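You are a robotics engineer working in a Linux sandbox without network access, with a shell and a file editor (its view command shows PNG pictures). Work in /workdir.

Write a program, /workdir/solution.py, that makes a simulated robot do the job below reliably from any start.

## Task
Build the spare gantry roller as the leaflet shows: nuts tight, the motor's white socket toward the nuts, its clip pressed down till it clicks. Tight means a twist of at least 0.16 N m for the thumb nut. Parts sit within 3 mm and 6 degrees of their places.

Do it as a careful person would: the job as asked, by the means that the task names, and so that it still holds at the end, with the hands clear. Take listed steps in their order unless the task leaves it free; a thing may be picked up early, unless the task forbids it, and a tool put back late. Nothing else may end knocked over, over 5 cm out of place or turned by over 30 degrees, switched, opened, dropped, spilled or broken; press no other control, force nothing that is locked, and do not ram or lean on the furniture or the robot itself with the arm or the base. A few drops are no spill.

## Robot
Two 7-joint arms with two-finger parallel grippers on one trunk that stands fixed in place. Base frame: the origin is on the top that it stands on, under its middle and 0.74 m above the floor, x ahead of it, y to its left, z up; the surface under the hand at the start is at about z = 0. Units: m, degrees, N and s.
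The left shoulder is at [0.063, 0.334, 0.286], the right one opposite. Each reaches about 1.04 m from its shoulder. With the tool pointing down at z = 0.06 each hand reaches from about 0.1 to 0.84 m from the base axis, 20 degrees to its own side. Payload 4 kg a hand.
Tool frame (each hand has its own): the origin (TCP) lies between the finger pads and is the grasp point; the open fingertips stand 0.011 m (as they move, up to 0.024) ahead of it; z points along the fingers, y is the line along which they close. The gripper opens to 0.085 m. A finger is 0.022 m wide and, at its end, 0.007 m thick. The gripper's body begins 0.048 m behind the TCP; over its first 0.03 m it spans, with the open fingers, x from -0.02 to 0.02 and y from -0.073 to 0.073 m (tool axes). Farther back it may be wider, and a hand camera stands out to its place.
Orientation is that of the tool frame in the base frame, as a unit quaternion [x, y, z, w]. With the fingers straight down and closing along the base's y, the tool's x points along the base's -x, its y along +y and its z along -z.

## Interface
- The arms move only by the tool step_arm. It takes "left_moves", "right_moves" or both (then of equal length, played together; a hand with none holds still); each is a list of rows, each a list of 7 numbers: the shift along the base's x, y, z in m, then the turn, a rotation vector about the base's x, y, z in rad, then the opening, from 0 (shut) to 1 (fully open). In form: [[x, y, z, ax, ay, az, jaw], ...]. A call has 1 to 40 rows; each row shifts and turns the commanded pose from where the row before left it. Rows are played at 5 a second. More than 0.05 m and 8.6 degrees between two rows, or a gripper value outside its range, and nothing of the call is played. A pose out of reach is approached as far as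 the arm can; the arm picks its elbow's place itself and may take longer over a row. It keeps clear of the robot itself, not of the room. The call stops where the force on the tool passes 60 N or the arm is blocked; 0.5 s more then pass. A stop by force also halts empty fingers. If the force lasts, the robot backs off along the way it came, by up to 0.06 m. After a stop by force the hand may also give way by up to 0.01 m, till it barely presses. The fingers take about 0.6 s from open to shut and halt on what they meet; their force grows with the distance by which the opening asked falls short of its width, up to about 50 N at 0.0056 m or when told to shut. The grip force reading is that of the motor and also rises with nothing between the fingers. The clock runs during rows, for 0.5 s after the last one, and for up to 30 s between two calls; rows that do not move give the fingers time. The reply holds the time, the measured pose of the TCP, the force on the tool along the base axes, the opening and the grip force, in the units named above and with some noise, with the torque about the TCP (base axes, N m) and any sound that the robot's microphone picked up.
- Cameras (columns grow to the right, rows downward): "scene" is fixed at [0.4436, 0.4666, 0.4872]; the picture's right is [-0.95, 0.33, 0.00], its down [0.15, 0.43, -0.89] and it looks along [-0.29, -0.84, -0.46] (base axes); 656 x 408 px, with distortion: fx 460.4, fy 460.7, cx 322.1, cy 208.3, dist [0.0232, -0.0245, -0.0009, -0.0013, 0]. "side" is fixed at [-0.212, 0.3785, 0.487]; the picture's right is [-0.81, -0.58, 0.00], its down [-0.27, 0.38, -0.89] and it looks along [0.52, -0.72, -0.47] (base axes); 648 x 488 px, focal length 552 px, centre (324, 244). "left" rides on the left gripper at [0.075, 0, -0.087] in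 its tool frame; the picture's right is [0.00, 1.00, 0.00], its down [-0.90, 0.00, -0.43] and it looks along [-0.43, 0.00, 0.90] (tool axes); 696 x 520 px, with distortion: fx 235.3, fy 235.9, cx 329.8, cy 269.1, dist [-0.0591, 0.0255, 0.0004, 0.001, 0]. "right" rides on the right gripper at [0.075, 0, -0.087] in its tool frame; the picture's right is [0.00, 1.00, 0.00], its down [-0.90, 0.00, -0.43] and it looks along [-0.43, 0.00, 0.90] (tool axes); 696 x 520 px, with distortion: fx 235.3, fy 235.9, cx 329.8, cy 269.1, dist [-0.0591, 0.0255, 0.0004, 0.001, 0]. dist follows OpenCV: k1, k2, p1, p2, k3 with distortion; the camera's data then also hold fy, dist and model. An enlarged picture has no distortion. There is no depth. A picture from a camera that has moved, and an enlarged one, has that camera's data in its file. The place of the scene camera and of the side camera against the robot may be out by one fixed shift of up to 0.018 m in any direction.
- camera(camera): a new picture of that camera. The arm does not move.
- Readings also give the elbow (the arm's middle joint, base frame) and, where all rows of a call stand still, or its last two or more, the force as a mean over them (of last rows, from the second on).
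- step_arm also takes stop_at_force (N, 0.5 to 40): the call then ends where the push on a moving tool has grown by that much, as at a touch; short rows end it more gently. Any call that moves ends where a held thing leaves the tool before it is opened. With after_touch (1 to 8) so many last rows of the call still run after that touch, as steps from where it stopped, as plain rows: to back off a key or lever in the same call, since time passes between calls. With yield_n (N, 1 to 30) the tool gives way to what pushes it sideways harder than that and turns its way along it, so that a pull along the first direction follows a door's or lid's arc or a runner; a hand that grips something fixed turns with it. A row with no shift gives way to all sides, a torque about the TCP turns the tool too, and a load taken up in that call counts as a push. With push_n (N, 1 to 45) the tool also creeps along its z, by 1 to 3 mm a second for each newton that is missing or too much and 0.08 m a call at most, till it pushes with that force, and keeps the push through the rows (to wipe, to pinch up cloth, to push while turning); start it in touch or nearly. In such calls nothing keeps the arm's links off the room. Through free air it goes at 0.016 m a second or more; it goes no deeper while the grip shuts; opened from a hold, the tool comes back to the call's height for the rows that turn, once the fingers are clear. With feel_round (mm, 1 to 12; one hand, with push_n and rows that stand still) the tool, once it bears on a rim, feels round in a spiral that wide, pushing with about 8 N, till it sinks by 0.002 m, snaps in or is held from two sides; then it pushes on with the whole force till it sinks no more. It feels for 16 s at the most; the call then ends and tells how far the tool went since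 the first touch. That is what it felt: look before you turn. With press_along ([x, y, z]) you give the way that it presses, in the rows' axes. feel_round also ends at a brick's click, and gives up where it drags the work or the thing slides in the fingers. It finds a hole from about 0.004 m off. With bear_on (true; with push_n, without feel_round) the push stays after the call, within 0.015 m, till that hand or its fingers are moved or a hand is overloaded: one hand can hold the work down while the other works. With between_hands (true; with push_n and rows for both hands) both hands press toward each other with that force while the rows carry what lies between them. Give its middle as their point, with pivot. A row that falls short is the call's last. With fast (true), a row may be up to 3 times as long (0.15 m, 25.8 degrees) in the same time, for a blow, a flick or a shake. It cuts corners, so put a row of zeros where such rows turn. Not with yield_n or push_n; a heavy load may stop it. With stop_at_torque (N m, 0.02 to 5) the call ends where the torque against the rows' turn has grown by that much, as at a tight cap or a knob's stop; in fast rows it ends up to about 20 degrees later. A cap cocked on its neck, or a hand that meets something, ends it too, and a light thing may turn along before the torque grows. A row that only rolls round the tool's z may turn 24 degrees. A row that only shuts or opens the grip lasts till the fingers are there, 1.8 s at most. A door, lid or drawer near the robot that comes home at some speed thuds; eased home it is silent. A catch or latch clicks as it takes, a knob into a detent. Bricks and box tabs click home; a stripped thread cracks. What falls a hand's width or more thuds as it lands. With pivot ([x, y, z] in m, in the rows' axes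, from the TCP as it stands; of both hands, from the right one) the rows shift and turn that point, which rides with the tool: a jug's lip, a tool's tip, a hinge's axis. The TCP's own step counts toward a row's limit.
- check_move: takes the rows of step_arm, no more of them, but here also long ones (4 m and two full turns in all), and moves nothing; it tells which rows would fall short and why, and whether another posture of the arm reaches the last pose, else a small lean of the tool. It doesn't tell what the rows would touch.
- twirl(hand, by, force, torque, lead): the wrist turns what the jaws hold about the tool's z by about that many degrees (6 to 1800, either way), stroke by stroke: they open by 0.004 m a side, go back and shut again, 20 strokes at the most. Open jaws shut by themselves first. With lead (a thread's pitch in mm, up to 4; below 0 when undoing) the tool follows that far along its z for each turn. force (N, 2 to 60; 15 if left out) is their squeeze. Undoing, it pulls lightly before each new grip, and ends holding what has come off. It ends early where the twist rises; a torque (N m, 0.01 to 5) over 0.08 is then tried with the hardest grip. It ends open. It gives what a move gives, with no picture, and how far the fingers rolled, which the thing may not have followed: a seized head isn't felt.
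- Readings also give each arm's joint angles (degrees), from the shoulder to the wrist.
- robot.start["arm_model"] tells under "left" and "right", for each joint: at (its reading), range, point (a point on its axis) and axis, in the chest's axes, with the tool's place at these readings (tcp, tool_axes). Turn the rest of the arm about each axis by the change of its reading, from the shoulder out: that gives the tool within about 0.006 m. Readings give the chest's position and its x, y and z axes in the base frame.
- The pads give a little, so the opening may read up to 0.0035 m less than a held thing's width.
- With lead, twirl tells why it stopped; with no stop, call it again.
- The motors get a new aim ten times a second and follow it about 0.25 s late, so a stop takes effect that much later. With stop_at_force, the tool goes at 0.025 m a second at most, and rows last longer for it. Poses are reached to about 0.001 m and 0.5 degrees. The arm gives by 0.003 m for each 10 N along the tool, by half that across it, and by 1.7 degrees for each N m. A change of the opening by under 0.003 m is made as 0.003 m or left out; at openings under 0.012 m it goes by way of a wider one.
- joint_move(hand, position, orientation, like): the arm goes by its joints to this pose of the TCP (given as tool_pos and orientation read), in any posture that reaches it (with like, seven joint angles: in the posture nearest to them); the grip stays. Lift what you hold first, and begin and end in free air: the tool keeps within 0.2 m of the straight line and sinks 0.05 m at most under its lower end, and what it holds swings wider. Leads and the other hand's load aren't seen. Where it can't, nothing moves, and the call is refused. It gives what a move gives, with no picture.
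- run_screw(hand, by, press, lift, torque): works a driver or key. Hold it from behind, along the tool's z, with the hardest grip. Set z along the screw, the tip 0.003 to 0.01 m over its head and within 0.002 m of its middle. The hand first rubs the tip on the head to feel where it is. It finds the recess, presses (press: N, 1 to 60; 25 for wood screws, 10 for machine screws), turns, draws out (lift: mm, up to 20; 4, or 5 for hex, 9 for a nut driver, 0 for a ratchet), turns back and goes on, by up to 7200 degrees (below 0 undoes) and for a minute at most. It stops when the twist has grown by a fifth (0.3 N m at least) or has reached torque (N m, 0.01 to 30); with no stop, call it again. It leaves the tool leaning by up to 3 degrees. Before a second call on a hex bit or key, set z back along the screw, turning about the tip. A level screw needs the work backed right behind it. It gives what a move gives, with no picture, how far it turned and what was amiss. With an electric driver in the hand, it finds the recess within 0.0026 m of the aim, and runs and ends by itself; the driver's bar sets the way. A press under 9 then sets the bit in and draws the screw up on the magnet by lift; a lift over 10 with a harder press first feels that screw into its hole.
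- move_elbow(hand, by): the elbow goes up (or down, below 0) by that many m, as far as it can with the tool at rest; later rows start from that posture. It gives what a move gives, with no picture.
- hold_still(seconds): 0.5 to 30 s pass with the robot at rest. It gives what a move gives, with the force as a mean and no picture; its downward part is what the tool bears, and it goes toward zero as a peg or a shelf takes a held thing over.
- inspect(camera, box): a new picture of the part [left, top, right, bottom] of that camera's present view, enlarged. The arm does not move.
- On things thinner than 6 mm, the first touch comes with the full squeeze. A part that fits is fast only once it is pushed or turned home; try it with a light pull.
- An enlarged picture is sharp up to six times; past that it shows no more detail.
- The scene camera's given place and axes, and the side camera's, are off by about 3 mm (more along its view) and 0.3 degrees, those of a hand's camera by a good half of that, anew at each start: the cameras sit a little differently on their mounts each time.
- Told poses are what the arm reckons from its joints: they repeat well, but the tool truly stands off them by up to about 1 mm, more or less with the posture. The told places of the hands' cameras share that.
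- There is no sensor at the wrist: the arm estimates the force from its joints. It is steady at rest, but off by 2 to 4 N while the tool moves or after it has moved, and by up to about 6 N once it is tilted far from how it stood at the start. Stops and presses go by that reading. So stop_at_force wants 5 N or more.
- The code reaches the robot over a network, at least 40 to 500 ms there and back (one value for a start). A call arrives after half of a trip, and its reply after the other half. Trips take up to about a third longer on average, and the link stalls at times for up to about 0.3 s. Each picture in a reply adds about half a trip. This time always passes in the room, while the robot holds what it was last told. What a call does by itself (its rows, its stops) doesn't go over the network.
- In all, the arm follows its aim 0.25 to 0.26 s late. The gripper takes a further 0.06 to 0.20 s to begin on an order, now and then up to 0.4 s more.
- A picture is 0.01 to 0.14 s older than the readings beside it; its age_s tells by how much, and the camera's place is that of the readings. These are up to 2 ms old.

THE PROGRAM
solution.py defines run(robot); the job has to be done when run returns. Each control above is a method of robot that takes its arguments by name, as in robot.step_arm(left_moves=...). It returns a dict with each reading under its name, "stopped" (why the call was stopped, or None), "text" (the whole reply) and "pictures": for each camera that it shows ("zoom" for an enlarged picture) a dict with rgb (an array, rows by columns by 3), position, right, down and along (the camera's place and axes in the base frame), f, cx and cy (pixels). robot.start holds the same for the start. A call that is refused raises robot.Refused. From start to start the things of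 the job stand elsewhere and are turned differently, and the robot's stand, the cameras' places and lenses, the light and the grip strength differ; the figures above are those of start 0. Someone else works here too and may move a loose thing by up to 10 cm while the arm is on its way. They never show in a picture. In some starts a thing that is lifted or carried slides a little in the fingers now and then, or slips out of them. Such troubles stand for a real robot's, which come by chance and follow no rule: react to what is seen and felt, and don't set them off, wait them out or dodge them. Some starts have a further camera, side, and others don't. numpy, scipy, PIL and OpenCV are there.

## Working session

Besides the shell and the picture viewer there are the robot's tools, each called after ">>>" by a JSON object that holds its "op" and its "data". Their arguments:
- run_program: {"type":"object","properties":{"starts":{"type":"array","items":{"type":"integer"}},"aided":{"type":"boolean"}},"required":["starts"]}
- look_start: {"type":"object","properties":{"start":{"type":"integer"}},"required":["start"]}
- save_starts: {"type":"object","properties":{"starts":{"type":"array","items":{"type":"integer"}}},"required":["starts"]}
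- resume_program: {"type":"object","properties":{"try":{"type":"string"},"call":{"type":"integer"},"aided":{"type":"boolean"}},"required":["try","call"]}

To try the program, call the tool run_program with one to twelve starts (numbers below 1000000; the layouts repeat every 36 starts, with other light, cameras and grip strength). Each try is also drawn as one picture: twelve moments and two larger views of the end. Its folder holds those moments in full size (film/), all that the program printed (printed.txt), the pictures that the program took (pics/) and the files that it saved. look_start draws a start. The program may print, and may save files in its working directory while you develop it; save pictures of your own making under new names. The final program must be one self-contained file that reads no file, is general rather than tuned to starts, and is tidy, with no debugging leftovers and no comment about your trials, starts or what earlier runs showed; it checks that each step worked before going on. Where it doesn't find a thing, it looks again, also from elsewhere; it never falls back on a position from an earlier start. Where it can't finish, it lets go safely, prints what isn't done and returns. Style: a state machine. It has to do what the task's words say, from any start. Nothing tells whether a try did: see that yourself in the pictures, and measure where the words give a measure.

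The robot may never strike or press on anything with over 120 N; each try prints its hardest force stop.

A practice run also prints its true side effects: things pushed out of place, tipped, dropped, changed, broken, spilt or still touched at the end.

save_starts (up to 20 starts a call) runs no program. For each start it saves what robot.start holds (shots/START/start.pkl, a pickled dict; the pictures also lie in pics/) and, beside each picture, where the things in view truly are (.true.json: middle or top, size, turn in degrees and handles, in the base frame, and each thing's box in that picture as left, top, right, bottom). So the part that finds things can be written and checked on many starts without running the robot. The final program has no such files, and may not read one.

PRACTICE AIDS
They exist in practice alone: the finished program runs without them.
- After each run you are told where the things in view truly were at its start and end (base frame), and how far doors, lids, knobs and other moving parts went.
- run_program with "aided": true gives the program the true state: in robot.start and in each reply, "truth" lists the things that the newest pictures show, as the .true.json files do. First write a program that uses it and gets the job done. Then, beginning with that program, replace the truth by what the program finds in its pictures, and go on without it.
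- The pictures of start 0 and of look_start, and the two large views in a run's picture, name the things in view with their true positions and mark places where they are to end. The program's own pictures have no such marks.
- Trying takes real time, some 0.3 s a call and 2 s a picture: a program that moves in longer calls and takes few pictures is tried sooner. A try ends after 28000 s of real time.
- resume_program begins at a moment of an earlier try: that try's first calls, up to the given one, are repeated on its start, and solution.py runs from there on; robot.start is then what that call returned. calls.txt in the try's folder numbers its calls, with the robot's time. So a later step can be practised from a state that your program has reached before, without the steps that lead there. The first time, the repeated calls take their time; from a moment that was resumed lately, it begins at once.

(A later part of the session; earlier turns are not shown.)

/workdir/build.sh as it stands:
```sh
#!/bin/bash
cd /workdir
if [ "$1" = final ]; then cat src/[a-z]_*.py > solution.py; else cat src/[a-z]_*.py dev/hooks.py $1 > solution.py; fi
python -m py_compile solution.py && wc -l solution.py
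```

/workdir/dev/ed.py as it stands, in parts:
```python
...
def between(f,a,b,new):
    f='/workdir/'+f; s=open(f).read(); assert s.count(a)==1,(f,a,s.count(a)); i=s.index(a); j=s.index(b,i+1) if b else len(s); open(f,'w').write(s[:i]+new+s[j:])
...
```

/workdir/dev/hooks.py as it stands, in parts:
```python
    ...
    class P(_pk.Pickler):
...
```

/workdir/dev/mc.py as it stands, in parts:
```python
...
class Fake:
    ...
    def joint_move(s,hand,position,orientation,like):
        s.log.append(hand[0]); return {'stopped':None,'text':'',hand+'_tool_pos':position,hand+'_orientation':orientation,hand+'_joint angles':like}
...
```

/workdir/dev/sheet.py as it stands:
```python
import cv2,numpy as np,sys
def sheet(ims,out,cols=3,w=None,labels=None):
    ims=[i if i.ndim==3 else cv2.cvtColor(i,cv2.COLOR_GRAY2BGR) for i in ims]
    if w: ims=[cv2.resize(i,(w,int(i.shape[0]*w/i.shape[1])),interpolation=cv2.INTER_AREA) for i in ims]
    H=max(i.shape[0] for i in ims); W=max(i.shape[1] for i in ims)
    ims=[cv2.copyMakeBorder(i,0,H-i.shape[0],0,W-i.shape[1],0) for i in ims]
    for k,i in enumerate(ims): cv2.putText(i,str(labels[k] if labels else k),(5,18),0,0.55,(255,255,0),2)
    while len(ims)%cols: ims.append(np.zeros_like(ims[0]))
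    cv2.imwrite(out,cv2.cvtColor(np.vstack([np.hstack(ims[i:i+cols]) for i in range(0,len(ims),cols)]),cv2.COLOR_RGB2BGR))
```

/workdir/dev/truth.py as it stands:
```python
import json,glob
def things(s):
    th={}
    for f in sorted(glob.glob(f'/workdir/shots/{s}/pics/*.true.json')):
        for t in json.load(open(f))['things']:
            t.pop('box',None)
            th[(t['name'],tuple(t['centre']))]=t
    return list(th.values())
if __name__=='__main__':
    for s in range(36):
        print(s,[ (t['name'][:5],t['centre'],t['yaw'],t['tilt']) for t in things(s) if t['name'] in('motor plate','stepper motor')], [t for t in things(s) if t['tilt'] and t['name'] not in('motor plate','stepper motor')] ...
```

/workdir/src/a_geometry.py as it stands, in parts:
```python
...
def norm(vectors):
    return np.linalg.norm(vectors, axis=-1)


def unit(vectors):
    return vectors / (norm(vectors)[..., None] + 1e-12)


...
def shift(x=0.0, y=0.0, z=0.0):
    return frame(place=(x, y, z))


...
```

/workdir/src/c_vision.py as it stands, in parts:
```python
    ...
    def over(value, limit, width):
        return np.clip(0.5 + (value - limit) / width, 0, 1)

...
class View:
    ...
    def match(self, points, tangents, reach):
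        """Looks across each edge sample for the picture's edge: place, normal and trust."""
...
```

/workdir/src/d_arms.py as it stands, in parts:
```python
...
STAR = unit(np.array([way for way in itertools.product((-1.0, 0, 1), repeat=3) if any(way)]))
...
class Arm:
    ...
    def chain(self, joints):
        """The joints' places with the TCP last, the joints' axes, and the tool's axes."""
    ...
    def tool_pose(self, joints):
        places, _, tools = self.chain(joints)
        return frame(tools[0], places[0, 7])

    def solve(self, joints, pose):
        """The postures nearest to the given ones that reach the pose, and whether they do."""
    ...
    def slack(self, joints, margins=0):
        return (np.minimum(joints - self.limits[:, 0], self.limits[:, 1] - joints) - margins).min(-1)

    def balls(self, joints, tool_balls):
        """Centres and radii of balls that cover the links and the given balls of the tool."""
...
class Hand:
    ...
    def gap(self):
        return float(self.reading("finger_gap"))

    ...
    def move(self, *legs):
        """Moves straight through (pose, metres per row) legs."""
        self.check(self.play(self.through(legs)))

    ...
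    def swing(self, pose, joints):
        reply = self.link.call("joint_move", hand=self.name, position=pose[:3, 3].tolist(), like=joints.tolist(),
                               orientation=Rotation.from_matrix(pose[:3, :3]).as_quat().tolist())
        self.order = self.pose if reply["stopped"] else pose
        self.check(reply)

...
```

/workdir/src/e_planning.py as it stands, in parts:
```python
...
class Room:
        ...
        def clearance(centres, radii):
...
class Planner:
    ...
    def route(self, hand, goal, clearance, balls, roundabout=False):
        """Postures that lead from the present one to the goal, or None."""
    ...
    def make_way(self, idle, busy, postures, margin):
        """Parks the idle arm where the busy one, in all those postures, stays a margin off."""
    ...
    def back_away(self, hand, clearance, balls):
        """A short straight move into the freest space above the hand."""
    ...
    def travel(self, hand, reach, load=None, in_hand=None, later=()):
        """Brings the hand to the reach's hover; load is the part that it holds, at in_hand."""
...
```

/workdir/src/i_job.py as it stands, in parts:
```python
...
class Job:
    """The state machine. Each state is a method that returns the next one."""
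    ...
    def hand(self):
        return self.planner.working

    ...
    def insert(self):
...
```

View /workdir/runs/027_start6/film.png

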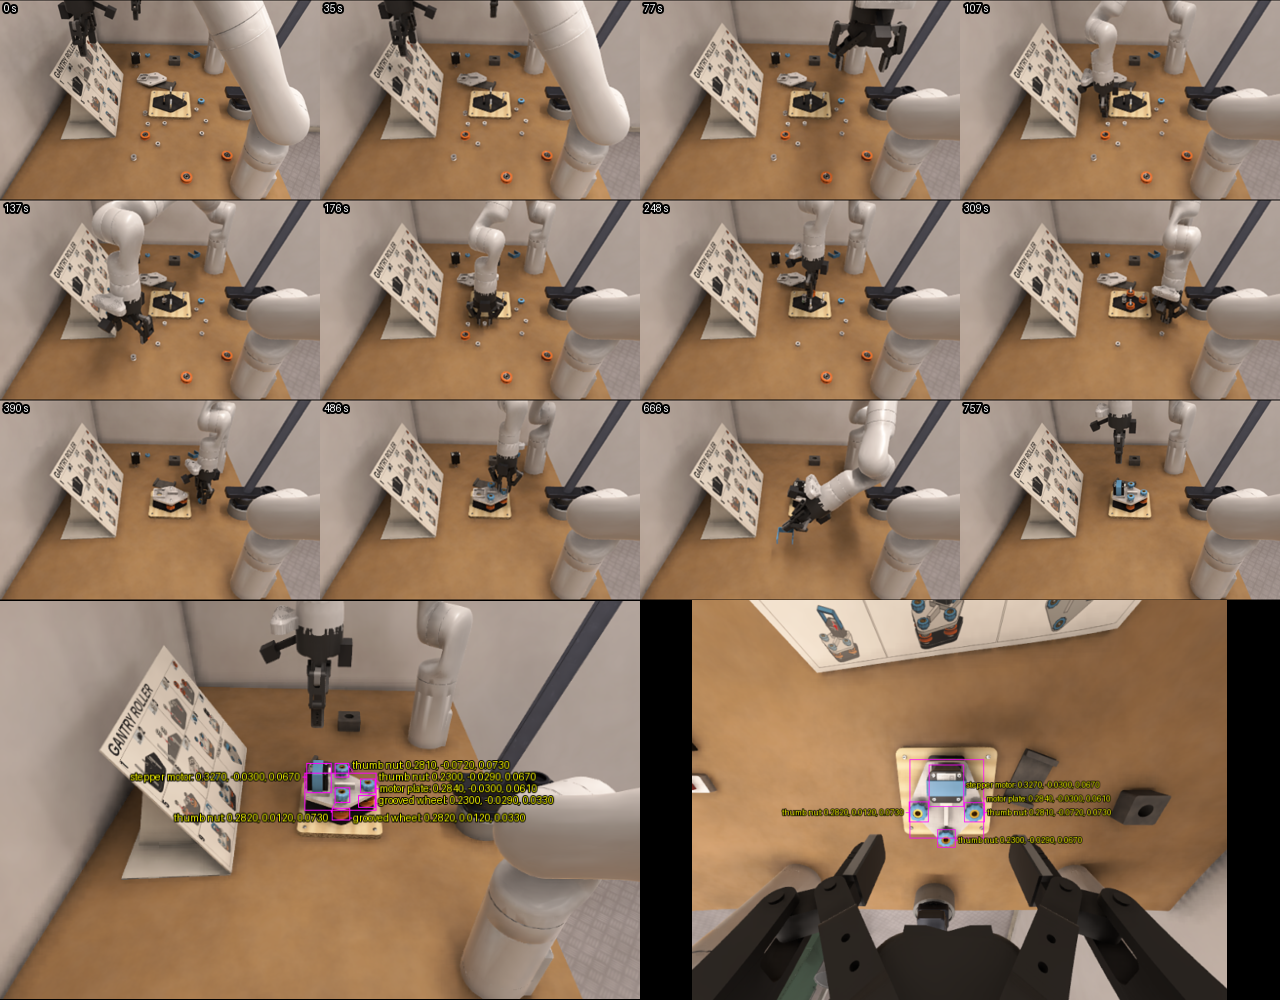

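```bash
cd /workdir; f=runs/027_start6/log.txt; p(){ awk -v a="#$1 " -v b="#$2 " 'index($0,a)==1{s=1} s{print substr($0,1,330)} index($0,b)==1{exit}' $f | grep -v "^==" | sed 's/ cpu[0-9.]* / /; s/ r[0-9]* / /; s/joint_move was refused: it found no way there; nothing moved//; s/\(\.[0-9][0-9][0-9]\)[0-9]*/\1/g'; echo ...; }; p 316 352 | grep -v inspect; grep -n "hardest press" $f | sed -n '1p;$p' | cut -c1-500; cat runs/027_start6/printed.txt | tail -5; sed -n 318,332p runs/027_start6/calls.txt | cut -c1-200
```

```text
on_seat motor True [ 1.4 -0.5 -1.  -0.2  0.5 -0.6] [0.76 1.   0.89]
plan clip [161.0, -506.2, 10.7, -68.8, 89.5] right pitch 45 cost 107.6 pick 14.2 place 3.7 [-28.  39. -38. 141.  45.  64. 163.] [  81.   50.   -2.   87.   61.   55. -125.] ASIDE [360.9, 249.7, 10.6, 87.4, 90.0]
#317 t616.1 step_arm right  2rows d[0. 0. 0.] jaw20.0 -> [328.2 -31.1 192.7] F[1.5, 0.5, -0.8] gap19.9 gf0 q[ 47  20  -2 105   1  55 -50]
#318 t627.6 joint_move right  -> [ 139.7 -459.4  108.1] F[-0.2, 0.0, -0.6] gap19.9 gf0 q[-28  40 -39 141  45  65 162] off1
locate clip [161.6, -506.7, 11.7, -130.9, 89.9] [ 0.6 -0.5  1.  -0.2 -0.5  0.4] sup0.64 col1.00 seen0.53
#320 t632.0 step_arm right {'stop_at_force': 8} 17rows d[  0.1  -0.6 -74.3] jaw20.0 -> [ 138.9 -460.3   32.7] F[0.2, 0.0, -0.4] gap19.9 gf0 q[-22  55 -30 142  60  55 147]
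#321 t633.4 step_arm right  2rows d[0. 0. 0.] jaw0.0 -> [ 138.8 -460.3   32.7] F[0.5, 0.3, 0.1] gap4.1 gf37 q[-22  55 -30 142  60  55 147]
#322 t635.5 step_arm right  8rows d[-0.7  0.2 90. ] jaw0.0 -> [ 137.9 -459.8  123.1] F[0.3, 0.9, -1.2] gap4.1 gf36 q[-31  37 -42 141  43  66 164]
REFUSED  [0.424, 0.012, 0.184] [ 58.  35. -15. 100.  58.  66. -44.]
#323 t637.2 step_arm right  4rows d[  0.  -49.5  49.5] jaw0.0 -> [ 138.5 -510.1  172.7] F[0.8, 0.6, -1.1] gap4.1 gf37 q[-56  33 -61 137  46  81 174]
REFUSED  [0.559, -0.225, 0.207] [ 25.  33. -18. 104.  66.  65.   1.]
#324 t638.9 step_arm right  4rows d[ 0.  0. 70.] jaw0.0 -> [ 138.3 -509.2  242.8] F[0.0, 0.5, -0.8] gap4.1 gf37 q[-73  35 -88 131  40 101 175]
REFUSED  [0.300, -0.338, 0.179] [ 17.  38. -40. 125.  46.  88.  10.]
#325 t640.5 step_arm right  4rows d[ 0.  0. 70.] jaw0.0 -> [ 138.3 -509.8  312.5] F[0.2, 1.7, -1.2] gap4.1 gf37 q[ -81   38 -106  123   35  117  175]
TROUBLE in bring : no clear route for the right arm
plan clip [161.6, -506.7, 11.7, -130.9, 89.9] right pitch 45 cost 93.7 pick 0.0 place 18.7 [ -81.   38. -106.  123.   35.  117.  175.] [  81.   50.   -2.   87.   61.   55. -125.] ASIDE [360.9, 249.7, 10.6, 87.4, 90.0]
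REFUSED  [0.423, 0.013, 0.166] [ 52.  40. -21.  93.  53.  72. -51.]
REFUSED  [0.407, -0.159, 0.182] [ 18.  40. -49. 102.  52.  87.   2.]
#326 t644.5 joint_move right  -> [ 148.2 -504.5  309.7] F[0.2, 0.0, -0.4] gap4.1 gf37 q[ -81   35 -103  122   36  114  175] off122 | the right upper arm leant on something, up to 67 N / hardest press of base, trunk or arm so far: 64 N / stops so far: 1 STOP:stopped (right hand): the arm was blocked (upper arm on som
TROUBLE in bring : the right arm was stopped: stopped (right hand): the arm was blocked (upper arm on something outside); the commanded pose is now the measured one
plan clip [161.6, -506.7, 11.7, -130.9, 89.9] right pitch 45 cost 108.7 pick 0.0 place 33.7 [ -81.   35. -103.  122.   36.  114.  175.] [  81.   50.   -2.   87.   61.   55. -125.] ASIDE [360.9, 249.7, 10.6, 87.4, 90.0]
REFUSED  [0.399, -0.198, 0.173] [  2.  31. -48. 108.  41.  71. -11.]
REFUSED  [0.411, -0.465, 0.251] [-23.  29. -53. 116.  63.  88.  39.]
#327 t651.4 joint_move right  -> [ 344.8 -317.1  309.7] F[-0.6, 0.7, -1.4] gap4.1 gf37 q[-38  33 -90 101  37 102  87] off1 | the right upper arm leant on something, up to 27 N / hardest press of base, trunk or arm so far: 64 N / stops so far: 1
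REFUSED  [0.350, 0.199, 0.107] [  81.   50.   -2.   87.   61.   55. -125.]
TROUBLE in bring : no clear route for the right arm
plan clip [161.6, -506.7, 11.7, -130.9, 89.9] right pitch 45 cost 120.4 pick 0.0 place 48.7 [-38.  33. -90. 101.  37. 102.  87.] [  81.   50.   -2.   87.   61.   55. -125.] ASIDE [360.9, 249.7, 10.6, 87.4, 90.0]
REFUSED  [0.350, 0.199, 0.107] [  81.   50.   -2.   87.   61.   55. -125.]
REFUSED  [0.350, 0.199, 0.107] [  81.   50.   -2.   87.   61.   55. -125.]
#328 t658.1 joint_move right  -> [ 419.9 -104.8  185.8] F[0.1, -0.4, 0.2] gap4.1 gf37 q[ 22  39 -49  99  54  83  -6] off0 | hardest press of base, trunk or arm so far: 64 N / stops so far: 1
#329 t663.9 joint_move right  -> [350.1 199.7 286.6] F[1.7, -0.8, -1.9] gap4.1 gf37 q[  78   36   -7   77   52   71 -104] off0 | hardest press of base, trunk or arm so far: 64 N / stops so far: 1
#330 t665.7 joint_move right  -> [349.7 199.  107.4] F[1.3, -0.6, 0.3] gap4.1 gf37 q[  82   50   -1   88   61   55 -125] off1 | hardest press of base, trunk or arm so far: 64 N / stops so far: 1
held clip [ 0.1  0.1 -0.7  0.5  0.9  0.3] sup0.88 col0.74 seen0.57
#332 t670.7 step_arm right {'stop_at_force': 6} 20rows d[  0.6   0.3 -75.9] jaw0.0 -> [351.  200.2  32.5] F[0.6, -1.7, 3.5] gap4.1 gf37 q[  82   58    1   87   63   50 -131] | hardest press of base, trunk or arm so far: 64 N / stops so far: 1
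inserted [ 0.2  0.4  0.1  0.2 -0.1  0.1] entry 5.0
#333 t672.0 step_arm right  2rows d[0. 0. 0.] jaw20.0 -> [350.8 200.1  31.5] F[2.0, -0.6, 1.1] gap19.9 gf0 q[  82   58    1   87   63   50 -131] | hardest press of base, trunk or arm so far: 64 N / stops so far: 1
#334 t674.2 step_arm right  8rows d[ 0.   0.  95.9] jaw20.0 -> [350.5 199.9 127.4] F[0.2, -2.0, -1.2] gap19.9 gf0 q[  81   48   -2   86   58   56 -120] | hardest press of base, trunk or arm so far: 64 N / stops so far: 1
plan clip [360.9, 249.7, 10.6, 87.4, 90.0] right pitch -45 cost 28.8 pick 2.0 place 5.4 [ 15.  55. -49. 108. 134.   5. -80.] [ 83.  22.  -1. 131.  70.  49.  38.] 
#335 t675.6 step_arm right  2rows d[0. 0. 0.] jaw63.3 -> [350.6 200.  127.4] F[0.3, -2.0, -0.9] gap63.1 gf0 q[  81   48   -2   86   58   56 -120] | hardest press of base, trunk or arm so far: 64 N / stops so far: 1
#336 t679.9 joint_move right  -> [361.3 196.8 140.6] F[1.9, -1.1, 1.5] gap63.1 gf0 q[ 18  46 -43 108 126  -3 -78] off4 | hardest press of base, trunk or arm so far: 64 N / stops so far: 1
#337 t681.1 joint_move right  -> [361.3 197.2 100.7] F[0.6, -0.5, -0.4] gap63.1 gf0 q[ 14  55 -50 108 128   6 -74] off6 | hardest press of base, trunk or arm so far: 64 N / stops so far: 1
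locate clip [361.2, 250.7, 10.3, 93.8, 89.7] [ 0.3  1.  -0.3 -0.3 -0.  -0. ] sup0.85 col1.00 seen1.00
#339 t685.2 step_arm right {'stop_at_force': 8} 17rows d[  0.3   1.  -75. ] jaw63.3 -> [361.4 198.6  24.4] F[1.3, -1.4, 0.8] gap63.1 gf0 q[ 12  70 -55 108 136  16 -71] | hardest press of base, trunk or arm so far: 64 N / stops so far: 1
#340 t686.5 step_arm right  2rows d[0. 0. 0.] jaw0.0 -> [361.5 198.6  24.6] F[1.3, -1.4, 0.8] gap49.7 gf40 q[ 12  70 -55 108 136  16 -71] | hardest press of base, trunk or arm so far: 64 N / stops so far: 1
#341 t688.5 step_arm right  7rows d[-0.   0.3 90. ] jaw0.0 -> [361.1 199.1 114.7] F[0.7, -0.6, -0.3] gap49.7 gf41 q[ 17  51 -46 108 122   1 -71] | hardest press of base, trunk or arm so far: 64 N / stops so far: 1
REFUSED  [0.312, -0.030, 0.218] [ 82.  16.  -2. 128.  64.  52.  48.]
#342 t690.0 step_arm right  4rows d[ 0.  0. 70.] jaw0.0 -> [360.8 198.6 185.3] F[-0.3, -0.5, -0.7] gap49.7 gf40 q[ 25  36 -31 105 125 -15 -84] | hardest press of base, trunk or arm so far: 64 N / stops so far: 1
REFUSED  [0.312, -0.030, 0.218] [ 82.  16.  -2. 128.  64.  52.  48.]
#343 t691.4 step_arm right  4rows d[ 0.  0. 70.] jaw0.0 -> [361.2 198.9 255.4] F[1.2, -1.9, -0.6] gap49.7 gf41 q[ 32  27 -19 101 131 -27 -97] | hardest press of base, trunk or arm so far: 64 N / stops so far: 1
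REFUSED  [0.344, 0.142, 0.191] [ 55.  23. -10. 122. 121.  13. -25.]
TROUBLE in bring : no clear route for the right arm
plan clip [361.2, 250.7, 10.3, 93.8, 89.7] right pitch -45 cost 17.3 pick 0.0 place 4.8 [ 32.  27. -19. 101. 131. -27. -97.] [ 31.  49.  -0.  73. -21.  98. -26.] 
REFUSED  [0.491, 0.314, 0.284] [ 37.  40. -24.  85.  96.  -1. -71.]
#344 t695.5 joint_move right  -> [445.  221.3 231.8] F[0.3, -1.4, -0.2] gap49.7 gf41 q[ 34  33 -20 102  90  -5 -88] off3 | hardest press of base, trunk or arm so far: 64 N / stops so far: 1
REFUSED  [0.429, 0.322, 0.390] [ 41.  31. -33.  85.  73.  18. -81.]
#345 t697.1 step_arm right  4rows d[ 0.  0. 70.] jaw0.0 -> [444.4 221.3 301.9] F[0.0, -2.9, -0.1] gap49.7 gf40 q[  53   25    6   96  120  -21 -126] | hardest press of base, trunk or arm so far: 64 N / stops so far: 1
#346 t698.5 joint_move right  -> [443.8 221.3 342.2] F[0.2, -1.2, -0.6] gap49.7 gf41 q[  58   22   13   93  127  -27 -136] off0 | hardest press of base, trunk or arm so far: 64 N / stops so far: 1
REFUSED  [0.553, 0.087, 0.309] [ 58.  31.   7.  76.  30.  53. -67.]
TROUBLE in bring : no clear route for the right arm
plan clip [361.2, 250.7, 10.3, 93.8, 89.7] right pitch -45 cost 32.4 pick 0.0 place 19.8 [  58.   22.   13.   93.  127.  -27. -136.] [ 31.  49.  -0.  73. -21.  98. -26.] 
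REFUSED  [0.629, -0.063, 0.496] [ 39.  13.   3.  78.  33.  47. -79.]
REFUSED  [0.625, 0.125, 0.466] [  55.   21.   12.   89.   75.   14. -102.]
REFUSED  [0.602, 0.175, 0.438] [  52.   23.    5.   88.   77.   11. -102.]
TROUBLE in bring : no clear route for the right arm
plan clip [361.2, 250.7, 10.3, 93.8, 89.7] right pitch -45 cost 53.4 pick 0.0 place 0.1 [  58.   22.   13.   93.  127.  -27. -136.] [  84.   43.    8.  109.  117.   21. -147.] ASIDE [340.9, 289.8, 10.7, -168.7, 90.0]
#347 t703.4 joint_move right  -> [303.3 252.1 100. ] F[0.5, -1.6, 1.4] gap49.7 gf40 q[  83   43    7  108  116   21 -146] off1 | hardest press of base, trunk or arm so far: 64 N / stops so far: 1
held clip [-5.5  0.1  4.6  0.  -5.3 -0. ] sup0.83 col1.00 seen0.95
#349 t708.4 step_arm right {'stop_at_force': 6} 20rows d[ -0.9  -0.7 -73.8] jaw0.0 -> [302.5 251.6  27.3] F[1.1, -2.5, 3.0] gap49.7 gf41 q[  73   55   -9  111  133   44 -160] | hardest press of base, trunk or arm so far: 64 N / stops so far: 1
inserted [-0.2 -0.1 -0.3  0.   0.  -0.2] entry 5.0
#350 t709.6 step_arm right  2rows d[0. 0. 0.] jaw63.3 -> [302.5 251.7  25.9] F[1.0, -3.3, 0.6] gap63.6 gf0 q[  73   56   -9  111  134   44 -160] | hardest press of base, trunk or arm so far: 64 N / stops so far: 1
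#351 t711.5 step_arm right  7rows d[ 0.   0.  93.8] jaw63.3 -> [302.3 251.6 120.5] F[2.2, -2.2, -0.9] gap63.6 gf0 q[  76   42   -6  112  121   35 -147] | hardest press of base, trunk or arm so far: 64 N / stops so far: 1
plan clip [340.9, 289.8, 10.7, -168.7, 90.0] right pitch -45 cost 24.4 pick 0.1 place 4.8 [  84.   43.    8.  109.  117.   21. -147.] [ 31.  49.  -0.  73. -21.  98. -26.] 
#352 t712.9 joint_move right  -> [303.6 252.5 100.1] F[1.8, -2.2, 0.6] gap63.6 gf0 q[  80   43    2  108  115   24 -143] off6 | hardest press of base, trunk or arm so far: 64 N / stops so far: 1
...
613:#326 t644.5 r1295 cpu0.2 joint_move right  -> [ 148.2 -504.5  309.7] F[0.2, 0.0, -0.4] gap4.1 gf37 q[ -81   35 -103  122   36  114  175] off122 | the right upper arm leant on something, up to 67 N / hardest press of base, trunk or arm so far: 64 N / stops so far: 1 STOP:stopped (right hand): the arm was blocked (upper arm on something outside); the commanded pose is now the measured one
727:#373 t757.4 r1462 cpu0.1 step_arm right  3rows d[ 0.  0. 50.] jaw85.3 -> [328.4 -30.7 232.4] F[0.6, 0.1, -1.4] gap85.2 gf0 q[ 48  17   0 101   0  62 -48] | hardest press of base, trunk or arm so far: 64 N / stops so far: 1
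bring: no clear route for the right arm
bring: no clear route for the right arm
bring: no clear route for the right arm
bring: no clear route for the right arm
The gantry roller is built.
318 627.6 s joint_move
319 627.6 s inspect
320 632.0 s step_arm
321 633.4 s step_arm
322 635.5 s step_arm
323 637.2 s step_arm
324 638.9 s step_arm
325 640.5 s step_arm
326 644.5 s joint_move
327 651.4 s joint_move
328 658.1 s joint_move
329 663.9 s joint_move
330 665.7 s joint_move
331 665.8 s inspect
332 670.7 s step_arm
```

```bash
cd /workdir/dev; ls ../runs; cat > jm.py <<'E'
from lib import *
from mc import Fake
import re
j=Job(Fake(0)); arms={h.name:h.arm for h in j.hands}
def samples():
    out=[]
    for f in sorted(glob.glob('/workdir/runs/*/log.txt')):
        q={}; gf={}; gap={}
        for l in open(f):
            m=re.match(r'#(\d+) .*?(step_arm|joint_move) (\w+) .*gap([\d.]+) gf(\d+) q\[(.*?)\]',l)
            if m:
                new=np.array(m[6].split(),float); h=m[3]
                if m[2]=='joint_move' and h in q and 'STOP' not in l: out.append((f[14:25],m[1],h,q[h],new,gf[h]>10 and gap[h]>1,True))
                q[h]=new; gf[h]=float(m[5]); gap[h]=float(m[4]); n=m[1]
            m=re.match(r'REFUSED joint_move.*moved \[(.*?)\] \[(.*?)\]',l)
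            if m:
                p=np.array(eval(m[1])); like=np.array(m[2].split(),float)
                h=min(arms,key=lambda h:norm(arms[h].tool_pose(like)[:3,3]-p))
                if h in q: out.append((f[14:25],n,h,q[h],like,gf[h]>10 and gap[h]>1,False))
    return out
def feats(h,a,b):
    places,_,tools=arms[h].chain(np.linspace(a,b,30)); P=places[:,7]
    line=unit(P[-1]-P[0]); al=np.clip((P-P[0])@line,0,norm(P[-1]-P[0])); dev=norm(P-P[0]-np.outer(al,line)).max()
    sink=P[[0,-1],2].min()-P[:,2].min()
    up=tools[:,2,:]; ang=lambda u,v:np.degrees(np.arccos(np.clip((u*v).sum(-1),-1,1)))
    lean=np.degrees(np.arccos(-tools[:,2,2]))
    rot=np.degrees(norm(Rotation.from_matrix(tools[-1]@tools[0].T).as_rotvec()))
    return dict(dev=dev*1e3,sink=sink*1e3,tip_end=ang(up[0],up[-1]),tip_max=ang(up,up[0]).max(),exc=(ang(up,up[0])+ang(up,up[-1])-ang(up[0],up[-1])).max(),l0=lean[0],l1=lean[-1],lmax=lean.max(),rot=rot,dq=abs(a-b).max())
if __name__=='__main__':
    S=samples(); print(len(S),sum(not s[6] for s in S),sum(s[5] for s in S))
    for s in S:
        F=feats(*s[2:5])
        if not s[6] or (s[5] and F['tip_max']>20): print('OK ' if s[6] else 'REF',s[0],s[1],s[2][0],'held' if s[5] else 'free',' '.join('%s%.0f'%kv for kv in F.items()),s[3].astype(int),s[4].astype(int))
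E
python jm.py | sed 's/  */ /g' | sort | cut -c1-200
```

```text
003_start7
004_start7
005_start7
006_start15
007_start15
008_start15
009_start15
010_start15
011_start3
011_start5
012_start3
013_start3
014_start3
015_start3
016_start3
018_start3
019_start3
020_start3
021_start3
022_start7
023_start2
024_start7
025_start36
026_start19
027_start26
027_start6
846 28 259
OK 015_start3/ 161 r held dev51 sink1 tip_end30 tip_max30 exc3 l045 l162 lmax62 rot68 dq37 [ 46 51 -54 119 138 26 79] [ 43 26 -34 138 117 63 60]
OK 015_start3/ 162 r held dev39 sink0 tip_end31 tip_max34 exc7 l062 l145 lmax62 rot91 dq64 [ 43 26 -34 138 117 63 60] [ 55 60 -58 102 59 101 -4]
OK 015_start3/ 291 r held dev83 sink20 tip_end88 tip_max88 exc23 l044 l144 lmax44 rot168 dq94 [-10 45 2 73 18 102 25] [ 7 54 -58 64 6 106 119]
OK 019_start3/ 278 r held dev84 sink24 tip_end89 tip_max89 exc23 l044 l145 lmax45 rot168 dq94 [-11 44 1 74 19 102 25] [ 7 55 -58 64 6 106 119]
OK 022_start7/ 168 r held dev37 sink0 tip_end11 tip_max26 exc40 l014 l115 lmax15 rot177 dq222 [ 43 4 0 116 -1 74 133] [ 63 21 -3 124 28 32 -89]
OK 023_start2/ 322 r held dev70 sink7 tip_end90 tip_max90 exc17 l045 l145 lmax45 rot90 dq100 [ 20 44 -19 106 -14 69 151] [ 55 51 -59 89 83 94 51]
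OK 024_start7/ 306 l held dev21 sink2 tip_end89 tip_max89 exc10 l045 l155 lmax55 rot124 dq114 [ 38 32 -66 112 46 102 14] [ 74 33 -7 112 57 74 -100]
OK 024_start7/ 307 l held dev4 sink0 tip_end36 tip_max36 exc0 l055 l145 lmax55 rot36 dq19 [ 74 33 -7 112 57 74 -100] [ 80 17 -6 114 56 61 -119]
OK 024_start7/ 331 l held dev26 sink0 tip_end90 tip_max90 exc31 l045 l145 lmax45 rot149 dq173 [ 88 45 -1 98 88 30 -122] [ 81 22 -4 118 61 56 51]
OK 025_start36 193 r held dev12 sink0 tip_end32 tip_max32 exc2 l00 l132 lmax32 rot48 dq40 [-50 10 1 104 0 66 80] [-71 -5 -34 107 -25 52 40]
OK 025_start36 194 r held dev51 sink0 tip_end32 tip_max32 exc6 l032 l10 lmax32 rot61 dq59 [-71 -5 -34 107 -25 52 40] [-109 -29 -93 138 -41 48 -15]
OK 026_start19 276 l held dev29 sink0 tip_end89 tip_max89 exc28 l045 l144 lmax45 rot168 dq145 [ 29 52 -1 71 -18 98 -23] [ 56 63 -3 56 -40 79 122]
OK 026_start19 500 r held dev10 sink0 tip_end25 tip_max25 exc0 l045 l134 lmax45 rot59 dq43 [ 29 16 3 117 -42 75 -42] [ 0 25 -28 110 -11 74 1]
OK 026_start19 501 r held dev2 sink0 tip_end74 tip_max74 exc13 l034 l145 lmax45 rot153 dq154 [ 0 25 -28 110 -11 74 1] [-18 41 -37 102 9 88 155]
OK 027_start26 295 r held dev144 sink10 tip_end90 tip_max90 exc7 l045 l145 lmax45 rot121 dq114 [-15 32 2 128 -58 54 -24] [ 94 10 12 124 56 55 -119]
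OK 027_start26 324 r held dev21 sink0 tip_end48 tip_max48 exc3 l045 l144 lmax47 rot68 dq39 [ 86 23 -5 70 47 88 -93] [ 83 26 -2 108 56 59 -54]
OK 027_start26 325 r held dev4 sink0 tip_end71 tip_max71 exc6 l044 l145 lmax46 rot113 dq92 [ 83 26 -2 108 56 59 -54] [ 84 22 1 131 70 48 38]
OK 027_start6/ 327 r held dev26 sink5 tip_end50 tip_max50 exc5 l043 l121 lmax43 rot76 dq88 [ -81 35 -103 122 36 114 175] [-38 33 -90 101 37 102 87]
OK 027_start6/ 328 r held dev20 sink0 tip_end45 tip_max45 exc4 l021 l131 lmax31 rot70 dq93 [-38 33 -90 101 37 102 87] [ 22 39 -49 99 54 83 -6]
OK 027_start6/ 329 r held dev32 sink0 tip_end71 tip_max71 exc11 l031 l144 lmax44 rot100 dq98 [ 22 39 -49 99 54 83 -6] [ 78 36 -7 77 52 71 -104]
OK 027_start6/ 358 r held dev145 sink41 tip_end91 tip_max91 exc6 l046 l145 lmax46 rot99 dq92 [ 86 30 11 104 70 19 -96] [ 30 43 -1 66 -22 110 -32]
REF 022_start7/ 166 r held dev30 sink0 tip_end10 tip_max25 exc39 l014 l115 lmax15 rot177 dq223 [ 44 11 0 124 -2 59 133] [ 61 21 -4 124 30 32 -90]
REF 024_start7/ 303 l held dev22 sink2 tip_end90 tip_max90 exc31 l045 l145 lmax46 rot149 dq123 [ 44 52 -60 121 58 94 -8] [ 82 23 -3 118 62 54 -131]
REF 024_start7/ 304 l held dev31 sink18 tip_end90 tip_max90 exc29 l044 l145 lmax45 rot148 dq140 [ 40 44 -66 117 51 99 1] [ 83 29 -2 121 68 51 -139]
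REF 025_start36 190 r held dev117 sink0 tip_end1 tip_max17 exc33 l00 l10 lmax17 rot88 dq96 [-51 22 1 118 0 40 80] [-109 -28 -94 138 -40 47 -16]
REF 025_start36 191 r held dev108 sink0 tip_end1 tip_max15 exc30 l00 l10 lmax15 rot88 dq96 [-51 15 1 112 0 53 80] [-109 -28 -94 138 -40 47 -16]
REF 026_start19 496 r held dev23 sink0 tip_end90 tip_max91 exc38 l045 l146 lmax51 rot152 dq177 [ 28 35 2 126 -51 56 -21] [-17 41 -36 102 8 88 156]
REF 026_start19 497 r held dev14 sink0 tip_end90 tip_max90 exc33 l044 l146 lmax48 rot153 dq188 [ 29 24 3 123 -45 65 -32] [-17 41 -36 102 8 88 156]
REF 027_start26 320 r held dev13 sink0 tip_end90 tip_max90 exc31 l045 l145 lmax45 rot179 dq182 [ 88 44 -1 99 61 55 -134] [ 82 16 -2 128 64 52 48]
REF 027_start26 321 r held dev10 sink0 tip_end89 tip_max89 exc32 l045 l145 lmax46 rot178 dq163 [ 87 37 -3 97 56 61 -125] [ 83 22 -1 131 71 48 38]
REF 027_start6/ 322 r held dev130 sink12 tip_end55 tip_max81 exc92 l044 l142 lmax44 rot173 dq208 [-31 37 -42 141 43 66 164] [ 58 35 -15 100 58 66 -44]
REF 027_start6/ 323 r held dev82 sink18 tip_end80 tip_max86 exc57 l044 l146 lmax46 rot157 dq173 [-56 33 -61 137 46 81 174] [ 25 33 -18 104 66 65 1]
REF 027_start6/ 324 r held dev29 sink0 tip_end99 tip_max99 exc24 l045 l155 lmax55 rot136 dq165 [-73 35 -88 131 40 101 175] [ 17 38 -40 125 46 88 10]
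REF 027_start6/ 325 r held dev110 sink4 tip_end51 tip_max77 exc88 l044 l138 lmax44 rot175 dq226 [ -81 38 -106 123 35 117 175] [ 52 40 -21 93 53 72 -51]
REF 027_start6/ 325 r held dev67 sink0 tip_end77 tip_max79 exc35 l044 l135 lmax44 rot144 dq173 [ -81 38 -106 123 35 117 175] [ 18 40 -49 102 52 87 2]
REF 027_start6/ 326 r held dev22 sink1 tip_end91 tip_max91 exc22 l043 l148 lmax48 rot132 dq136 [ -81 35 -103 122 36 114 175] [-23 29 -53 116 63 88 39]
REF 027_start6/ 326 r held dev42 sink0 tip_end61 tip_max66 exc38 l043 l121 lmax43 rot163 dq186 [ -81 35 -103 122 36 114 175] [ 2 31 -48 108 41 71 -11]
REF 027_start6/ 327 r held dev95 sink3 tip_end53 tip_max54 exc50 l021 l145 lmax45 rot157 dq212 [-38 33 -90 101 37 102 87] [ 81 50 -2 87 61 55 -125]
REF 027_start6/ 327 r held dev95 sink3 tip_end53 tip_max54 exc50 l021 l145 lmax45 rot157 dq212 [-38 33 -90 101 37 102 87] [ 81 50 -2 87 61 55 -125]
REF 027_start6/ 327 r held dev95 sink3 tip_end53 tip_max54 exc50 l021 l145 lmax45 rot157 dq212 [-38 33 -90 101 37 102 87] [ 81 50 -2 87 61 55 -125]
REF 027_start6/ 341 r held dev33 sink19 tip_end90 tip_max90 exc17 l045 l145 lmax45 rot120 dq119 [ 17 51 -46 108 122 1 -71] [ 82 16 -2 128 64 52 48]
REF 027_start6/ 342 r held dev15 sink9 tip_end90 tip_max90 exc24 l045 l145 lmax45 rot120 dq132 [ 25 36 -31 105 125 -15 -84] [ 82 16 -2 128 64 52 48]
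REF 027_start6/ 343 r held dev16 sink0 tip_end15 tip_max15 exc0 l045 l159 lmax59 rot24 dq35 [ 32 27 -19 101 131 -27 -97] [ 37 40 -24 85 96 -1 -71]
REF 027_start6/ 343 r held dev19 sink0 tip_end65 tip_max65 exc3 l045 l142 lmax45 rot78 dq72 [ 32 27 -19 101 131 -27 -97] [ 55 23 -10 122 121 13 -25]
REF 027_start6/ 344 r held dev15 sink0 tip_end11 tip_max11 exc1 l049 l160 lmax60 rot14 dq23 [ 34 33 -20 102 90 -5 -88] [ 41 31 -33 85 73 18 -81]
REF 027_start6/ 346 r held dev148 sink0 tip_end13 tip_max27 exc41 l050 l152 lmax76 rot76 dq94 [ 58 22 13 93 127 -27 -136] [ 39 13 3 78 33 47 -79]
REF 027_start6/ 346 r held dev163 sink0 tip_end17 tip_max20 exc37 l050 l136 lmax69 rot59 dq97 [ 58 22 13 93 127 -27 -136] [ 58 31 7 76 30 53 -67]
REF 027_start6/ 346 r held dev45 sink0 tip_end18 tip_max19 exc2 l050 l167 lmax68 rot39 dq50 [ 58 22 13 93 127 -27 -136] [ 52 23 5 88 77 11 -102]
REF 027_start6/ 346 r held dev52 sink0 tip_end19 tip_max20 exc2 l050 l169 lmax70 rot46 dq52 [ 58 22 13 93 127 -27 -136] [ 55 21 12 89 75 14 -102]/workdir/dev/jm.py:26: RuntimeWarning: invalid value encountered in arccos
  lean=np.degrees(np.arccos(-tools[:,2,2]))
```

```bash
cd /workdir/dev; cat > jm2.py <<'E'
from jm import *
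from scipy.spatial.transform import Slerp
ang=lambda u,v:np.degrees(np.arccos(np.clip((u*v).sum(-1),-1,1)))
def f2(h,a,b):
    s=np.linspace(0,1,41); places,_,tools=arms[h].chain(np.linspace(a,b,41)); R=Rotation.from_matrix(tools)
    S=Slerp([0,1],R[[0,-1]])(s); SM=S.as_matrix()
    up=tools[:,2,:]; z=tools[:,:,2]
    lean=ang(z,np.array([0,0,-1.]))
    arc=unit(np.outer(1-s,up[0])+np.outer(s,up[-1])); zarc=unit(np.outer(1-s,z[0])+np.outer(s,z[-1]))
    el=np.degrees(np.arcsin(np.clip(up,-1,1))); over=np.maximum(el-el[[0,-1]].max(0),el[[0,-1]].min(0)-el).max(0)
    t0=ang(up,up[0]); t1=ang(up,up[-1])
    return dict(slerp=np.degrees((R*S.inv()).magnitude()).max(),upsl=ang(up,SM[:,2,:]).max(),uparc=ang(up[:,None],arc[None]).min(1).max(),zarc=ang(z[:,None],zarc[None]).min(1).max(),
      lover=lean.max()-lean[[0,-1]].max(),lunder=lean[[0,-1]].min()-lean.min(),ox=over[0],oy=over[1],t0=t0.max()-t0[-1],t1=t1.max()-t1[0],near=np.minimum(t0,t1).max(),tlin=abs(t0-s*t0[-1]).max(),z0=places[0,7,2]*1e3,z1=places[-1,7,2]*1e3,q6=abs(b[5]))
S=[s for s in samples() if s[5]]; F=[f2(*s[2:5]) for s in S]; K=list(F[0]); ok=np.array([s[6] for s in S]); M=np.array([list(f.values()) for f in F])
print(K); print('ok max',M[ok].max(0).round())
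for s,m in zip(S,M):
    if not s[6] or m[0]>12: print('OK ' if s[6] else 'REF',s[0][:3],s[1],' '.join('%4.0f'%v for v in m))
E
python jm2.py 2>/dev/null | sort -s -k1,1 | cut -c1-200
```

```text
OK  015 162   13   13    8    3    0    0    8    3    3    0   17   13  234  112  101
OK  016 198  180    1    1    0    0    0    0    1    0    0    1    1  164  126   44
OK  022 168   20   19   25    6    0    3   21   13   15   15   25   20  248  122   32
OK  022 229   14   11   10   10    9    0   10    5    8   10   10    9  124  142   45
OK  023 192   12    8    8    8    7    0    6    4    7    7    8    7  163  163   75
OK  023 299  178    8    8    8    7    0    7    7    7    7    8    8  160  216   89
OK  023 322   35   33   32   33    0   13    0   32    0    0   53    3  111  217   94
OK  024 331   15   15   46    3    0    0    0   46    0    0   59   15  113  217   56
OK  027 295   41   41   20   56    0   24    0   21    0    0   48    2  127  265   55
OK  027 358   39   32   19   43    0   25    0   19    0    0   48   13  217  272  110
REF 022 166   19   19   24    5    0    4   21   12   14   15   24   19  176  123   32
REF 024 303   15   14   45    2    0    0    0   44    0    0   60   14  130  209   54
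REF 024 304   14   14   44    2    0    0    0   43    0    0   59   15  193  164   51
REF 025 190   17   17   16   16   16    0   15    8   16   16   16   17  126  129   47
REF 025 191   15   15   15   15   15    0   14    7   15   14   15   15  194  129   47
REF 026 496  176   84   52    8    5    0    1   51    1    1   63   22  113  180   88
REF 026 497  178   80   48    4    2    0    0   47    0    0   60   17  185  180   88
REF 027 320  180   90   46    0    0    0    0   45    0    0   60   16  119  217   52
REF 027 321  180   90   46    1    1    0    0   46    0    0   60   17  184  176   48
REF 027 322   46   46   72   12    0    5   41   38   26   25   74   47  120  187   66
REF 027 323   30   30   61    5    0    5   14   38    5    7   68   28  172  205   65
REF 027 324   17   17   43    3    0    0    0   41    0    0   61    9  244  181   88
REF 027 325  178   92   67    7    0    4   39   36   26   23   69   44  311  165   72
REF 027 325   19   19   45    3    0    0    2   37    1    0   56   18  311  181   87
REF 027 326   17   17   41    2    0    0    8   30    6    0   48   24  309  175   71
REF 027 326   14   14   38    2    0    0    0   39    0    0   56   10  309  250   88
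REF 027 327   32   29   45    8    0    1   16   29    2   13   50   16  307  107   55
REF 027 327   32   29   45    8    0    1   16   29    2   13   50   16  307  107   55
REF 027 327   32   29   45    8    0    1   16   29    2   13   50   16  307  107   55
REF 027 341   15   15   33    3    0   12    0   33    0    0   53   14  115  217   52
REF 027 342   21   21   40    5    0    5    0   40    0    0   56   11  193  217   52
REF 027 343    4    4   11    0    0    1    0    1    0    0   34    1  256  189   13
REF 027 343    4    4    0    3    0    0    0    0    0    0    7    4  256  289    1
REF 027 344    2    2    2    0    0    0    0    0    0    0    6    1  225  383   18
REF 027 346   28   27   20   31   19    0   19    0    2   17   20   13  345  304   53
REF 027 346   24   24   26   30   24    0   19    1   14   14   27   21  345  498   47
REF 027 346    8    7    2    9    1    0    1    0    1    0    9    7  345  459   14
REF 027 346    7    7    2    8    1    0    1    0    1    0    9    7  345  441   11
['slerp', 'upsl', 'uparc', 'zarc', 'lover', 'lunder', 'ox', 'oy', 't0', 't1', 'near', 'tlin', 'z0', 'z1', 'q6']
ok max [180.  41.  46.  56.   9.  25.  21.  46.  15.  15.  59.  20. 438. 438. 110.]
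```

```bash
cd /workdir/dev; python - <<'E'
import sys; sys.path.insert(0,'/workdir/dev')
from ed import *
between(E,'    def follow(self, hand, route, last_pose=None):','    def make_way(','''    def stride(self, hand, joints, pose=None, splits=3):
        """One move by the joints; where the robot refuses it, the same way in two halves."""
        try:
            hand.swing(hand.arm.tool_pose(joints) if pose is None else pose, joints)
        except Refusal:
            if not splits:
                raise
            self.stride(hand, (hand.joints + joints) / 2, None, splits - 1)
            self.stride(hand, joints, pose, splits - 1)

    def follow(self, hand, route, last_pose=None):
        for joints in route[:-1]:
            self.stride(hand, joints)
        self.stride(hand, route[-1], last_pose)

''')
between(E,'    def back_away(','    def travel(','''    def back_away(self, hand, clearance, balls):
        """A short straight move into the freest space above the hand."""
        arm, start, ways = hand.arm, hand.joints, 0.07 * STAR[STAR[:, 2] > 0.1]
        ends = np.vstack([arm.solve(start[None], shift(*way) @ hand.order)[0] for way in ways])
        free = np.array([clearance(*arm.balls(start + share * (ends - start), balls)) for share in (0.15, 0.4, 0.7, 1)])
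        merit = np.where((free.min(0) > 0) & (arm.slack(ends) > 2), free.sum(0) + 0.1 * ways[:, 2], -1)
        if merit.max() > 0:
            hand.move((shift(*ways[merit.argmax()]) @ hand.order, 0.02))

''')
E
cat ed.py; grep -n "def stride" -A18 ../src/e_planning.py | tail -8; python - <<'E'
from jm import *
a=arms['right']; q=np.array([[-31,37,-42,141,43,66,164.]]); P=a.tool_pose(q[0])
for w in ((0,-.0495,.0495),(0,0,.07),(0,0,.07)):
    P=shift(*w)@P; q=a.solve(q,P)[0]; print(q.round())
print(a.limits)
E
cd ..; ./build.sh
```

```text
def sub(f,a,b,n=1):
    f='/workdir/'+f; s=open(f).read(); assert s.count(a)>=1,(f,a); assert n!=1 or s.count(a)==1,(f,a,s.count(a)); open(f,'w').write(s.replace(a,b))
def between(f,a,b,new):
    f='/workdir/'+f; s=open(f).read(); assert s.count(a)==1,(f,a,s.count(a)); i=s.index(a); j=s.index(b,i+1) if b else len(s); open(f,'w').write(s[:i]+new+s[j:])
A,B,C,D,E,F,G,H,I=['src/'+n+'.py' for n in 'a_geometry b_shapes c_vision d_arms e_planning f_bench g_grips h_lookout i_job'.split()]
210-        for joints in route[:-1]:
211-            self.stride(hand, joints)
212-        self.stride(hand, route[-1], last_pose)
213-
214-    def make_way(self, idle, busy, postures, margin):
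215-        """Parks the idle arm where the busy one, in all those postures, stays a margin off."""
216-        centres, radii = busy.arm.balls(postures, gripper(85)[1][::12])
217-        swept = cKDTree(centres.reshape(-1, 3))
[[-46.  26. -44. 137.  43.  73. 183.]]
[[-54.  13. -49. 131.  36.  81. 200.]]
[[-62.   1. -50. 123.  32.  90. 218.]]
[[-175.  175.]
 [-126.  126.]
 [-175.  175.]
 [   2.  145.]
 [-175.  175.]
 [-117.  117.]
 [-175.  175.]]
2350 solution.py
```

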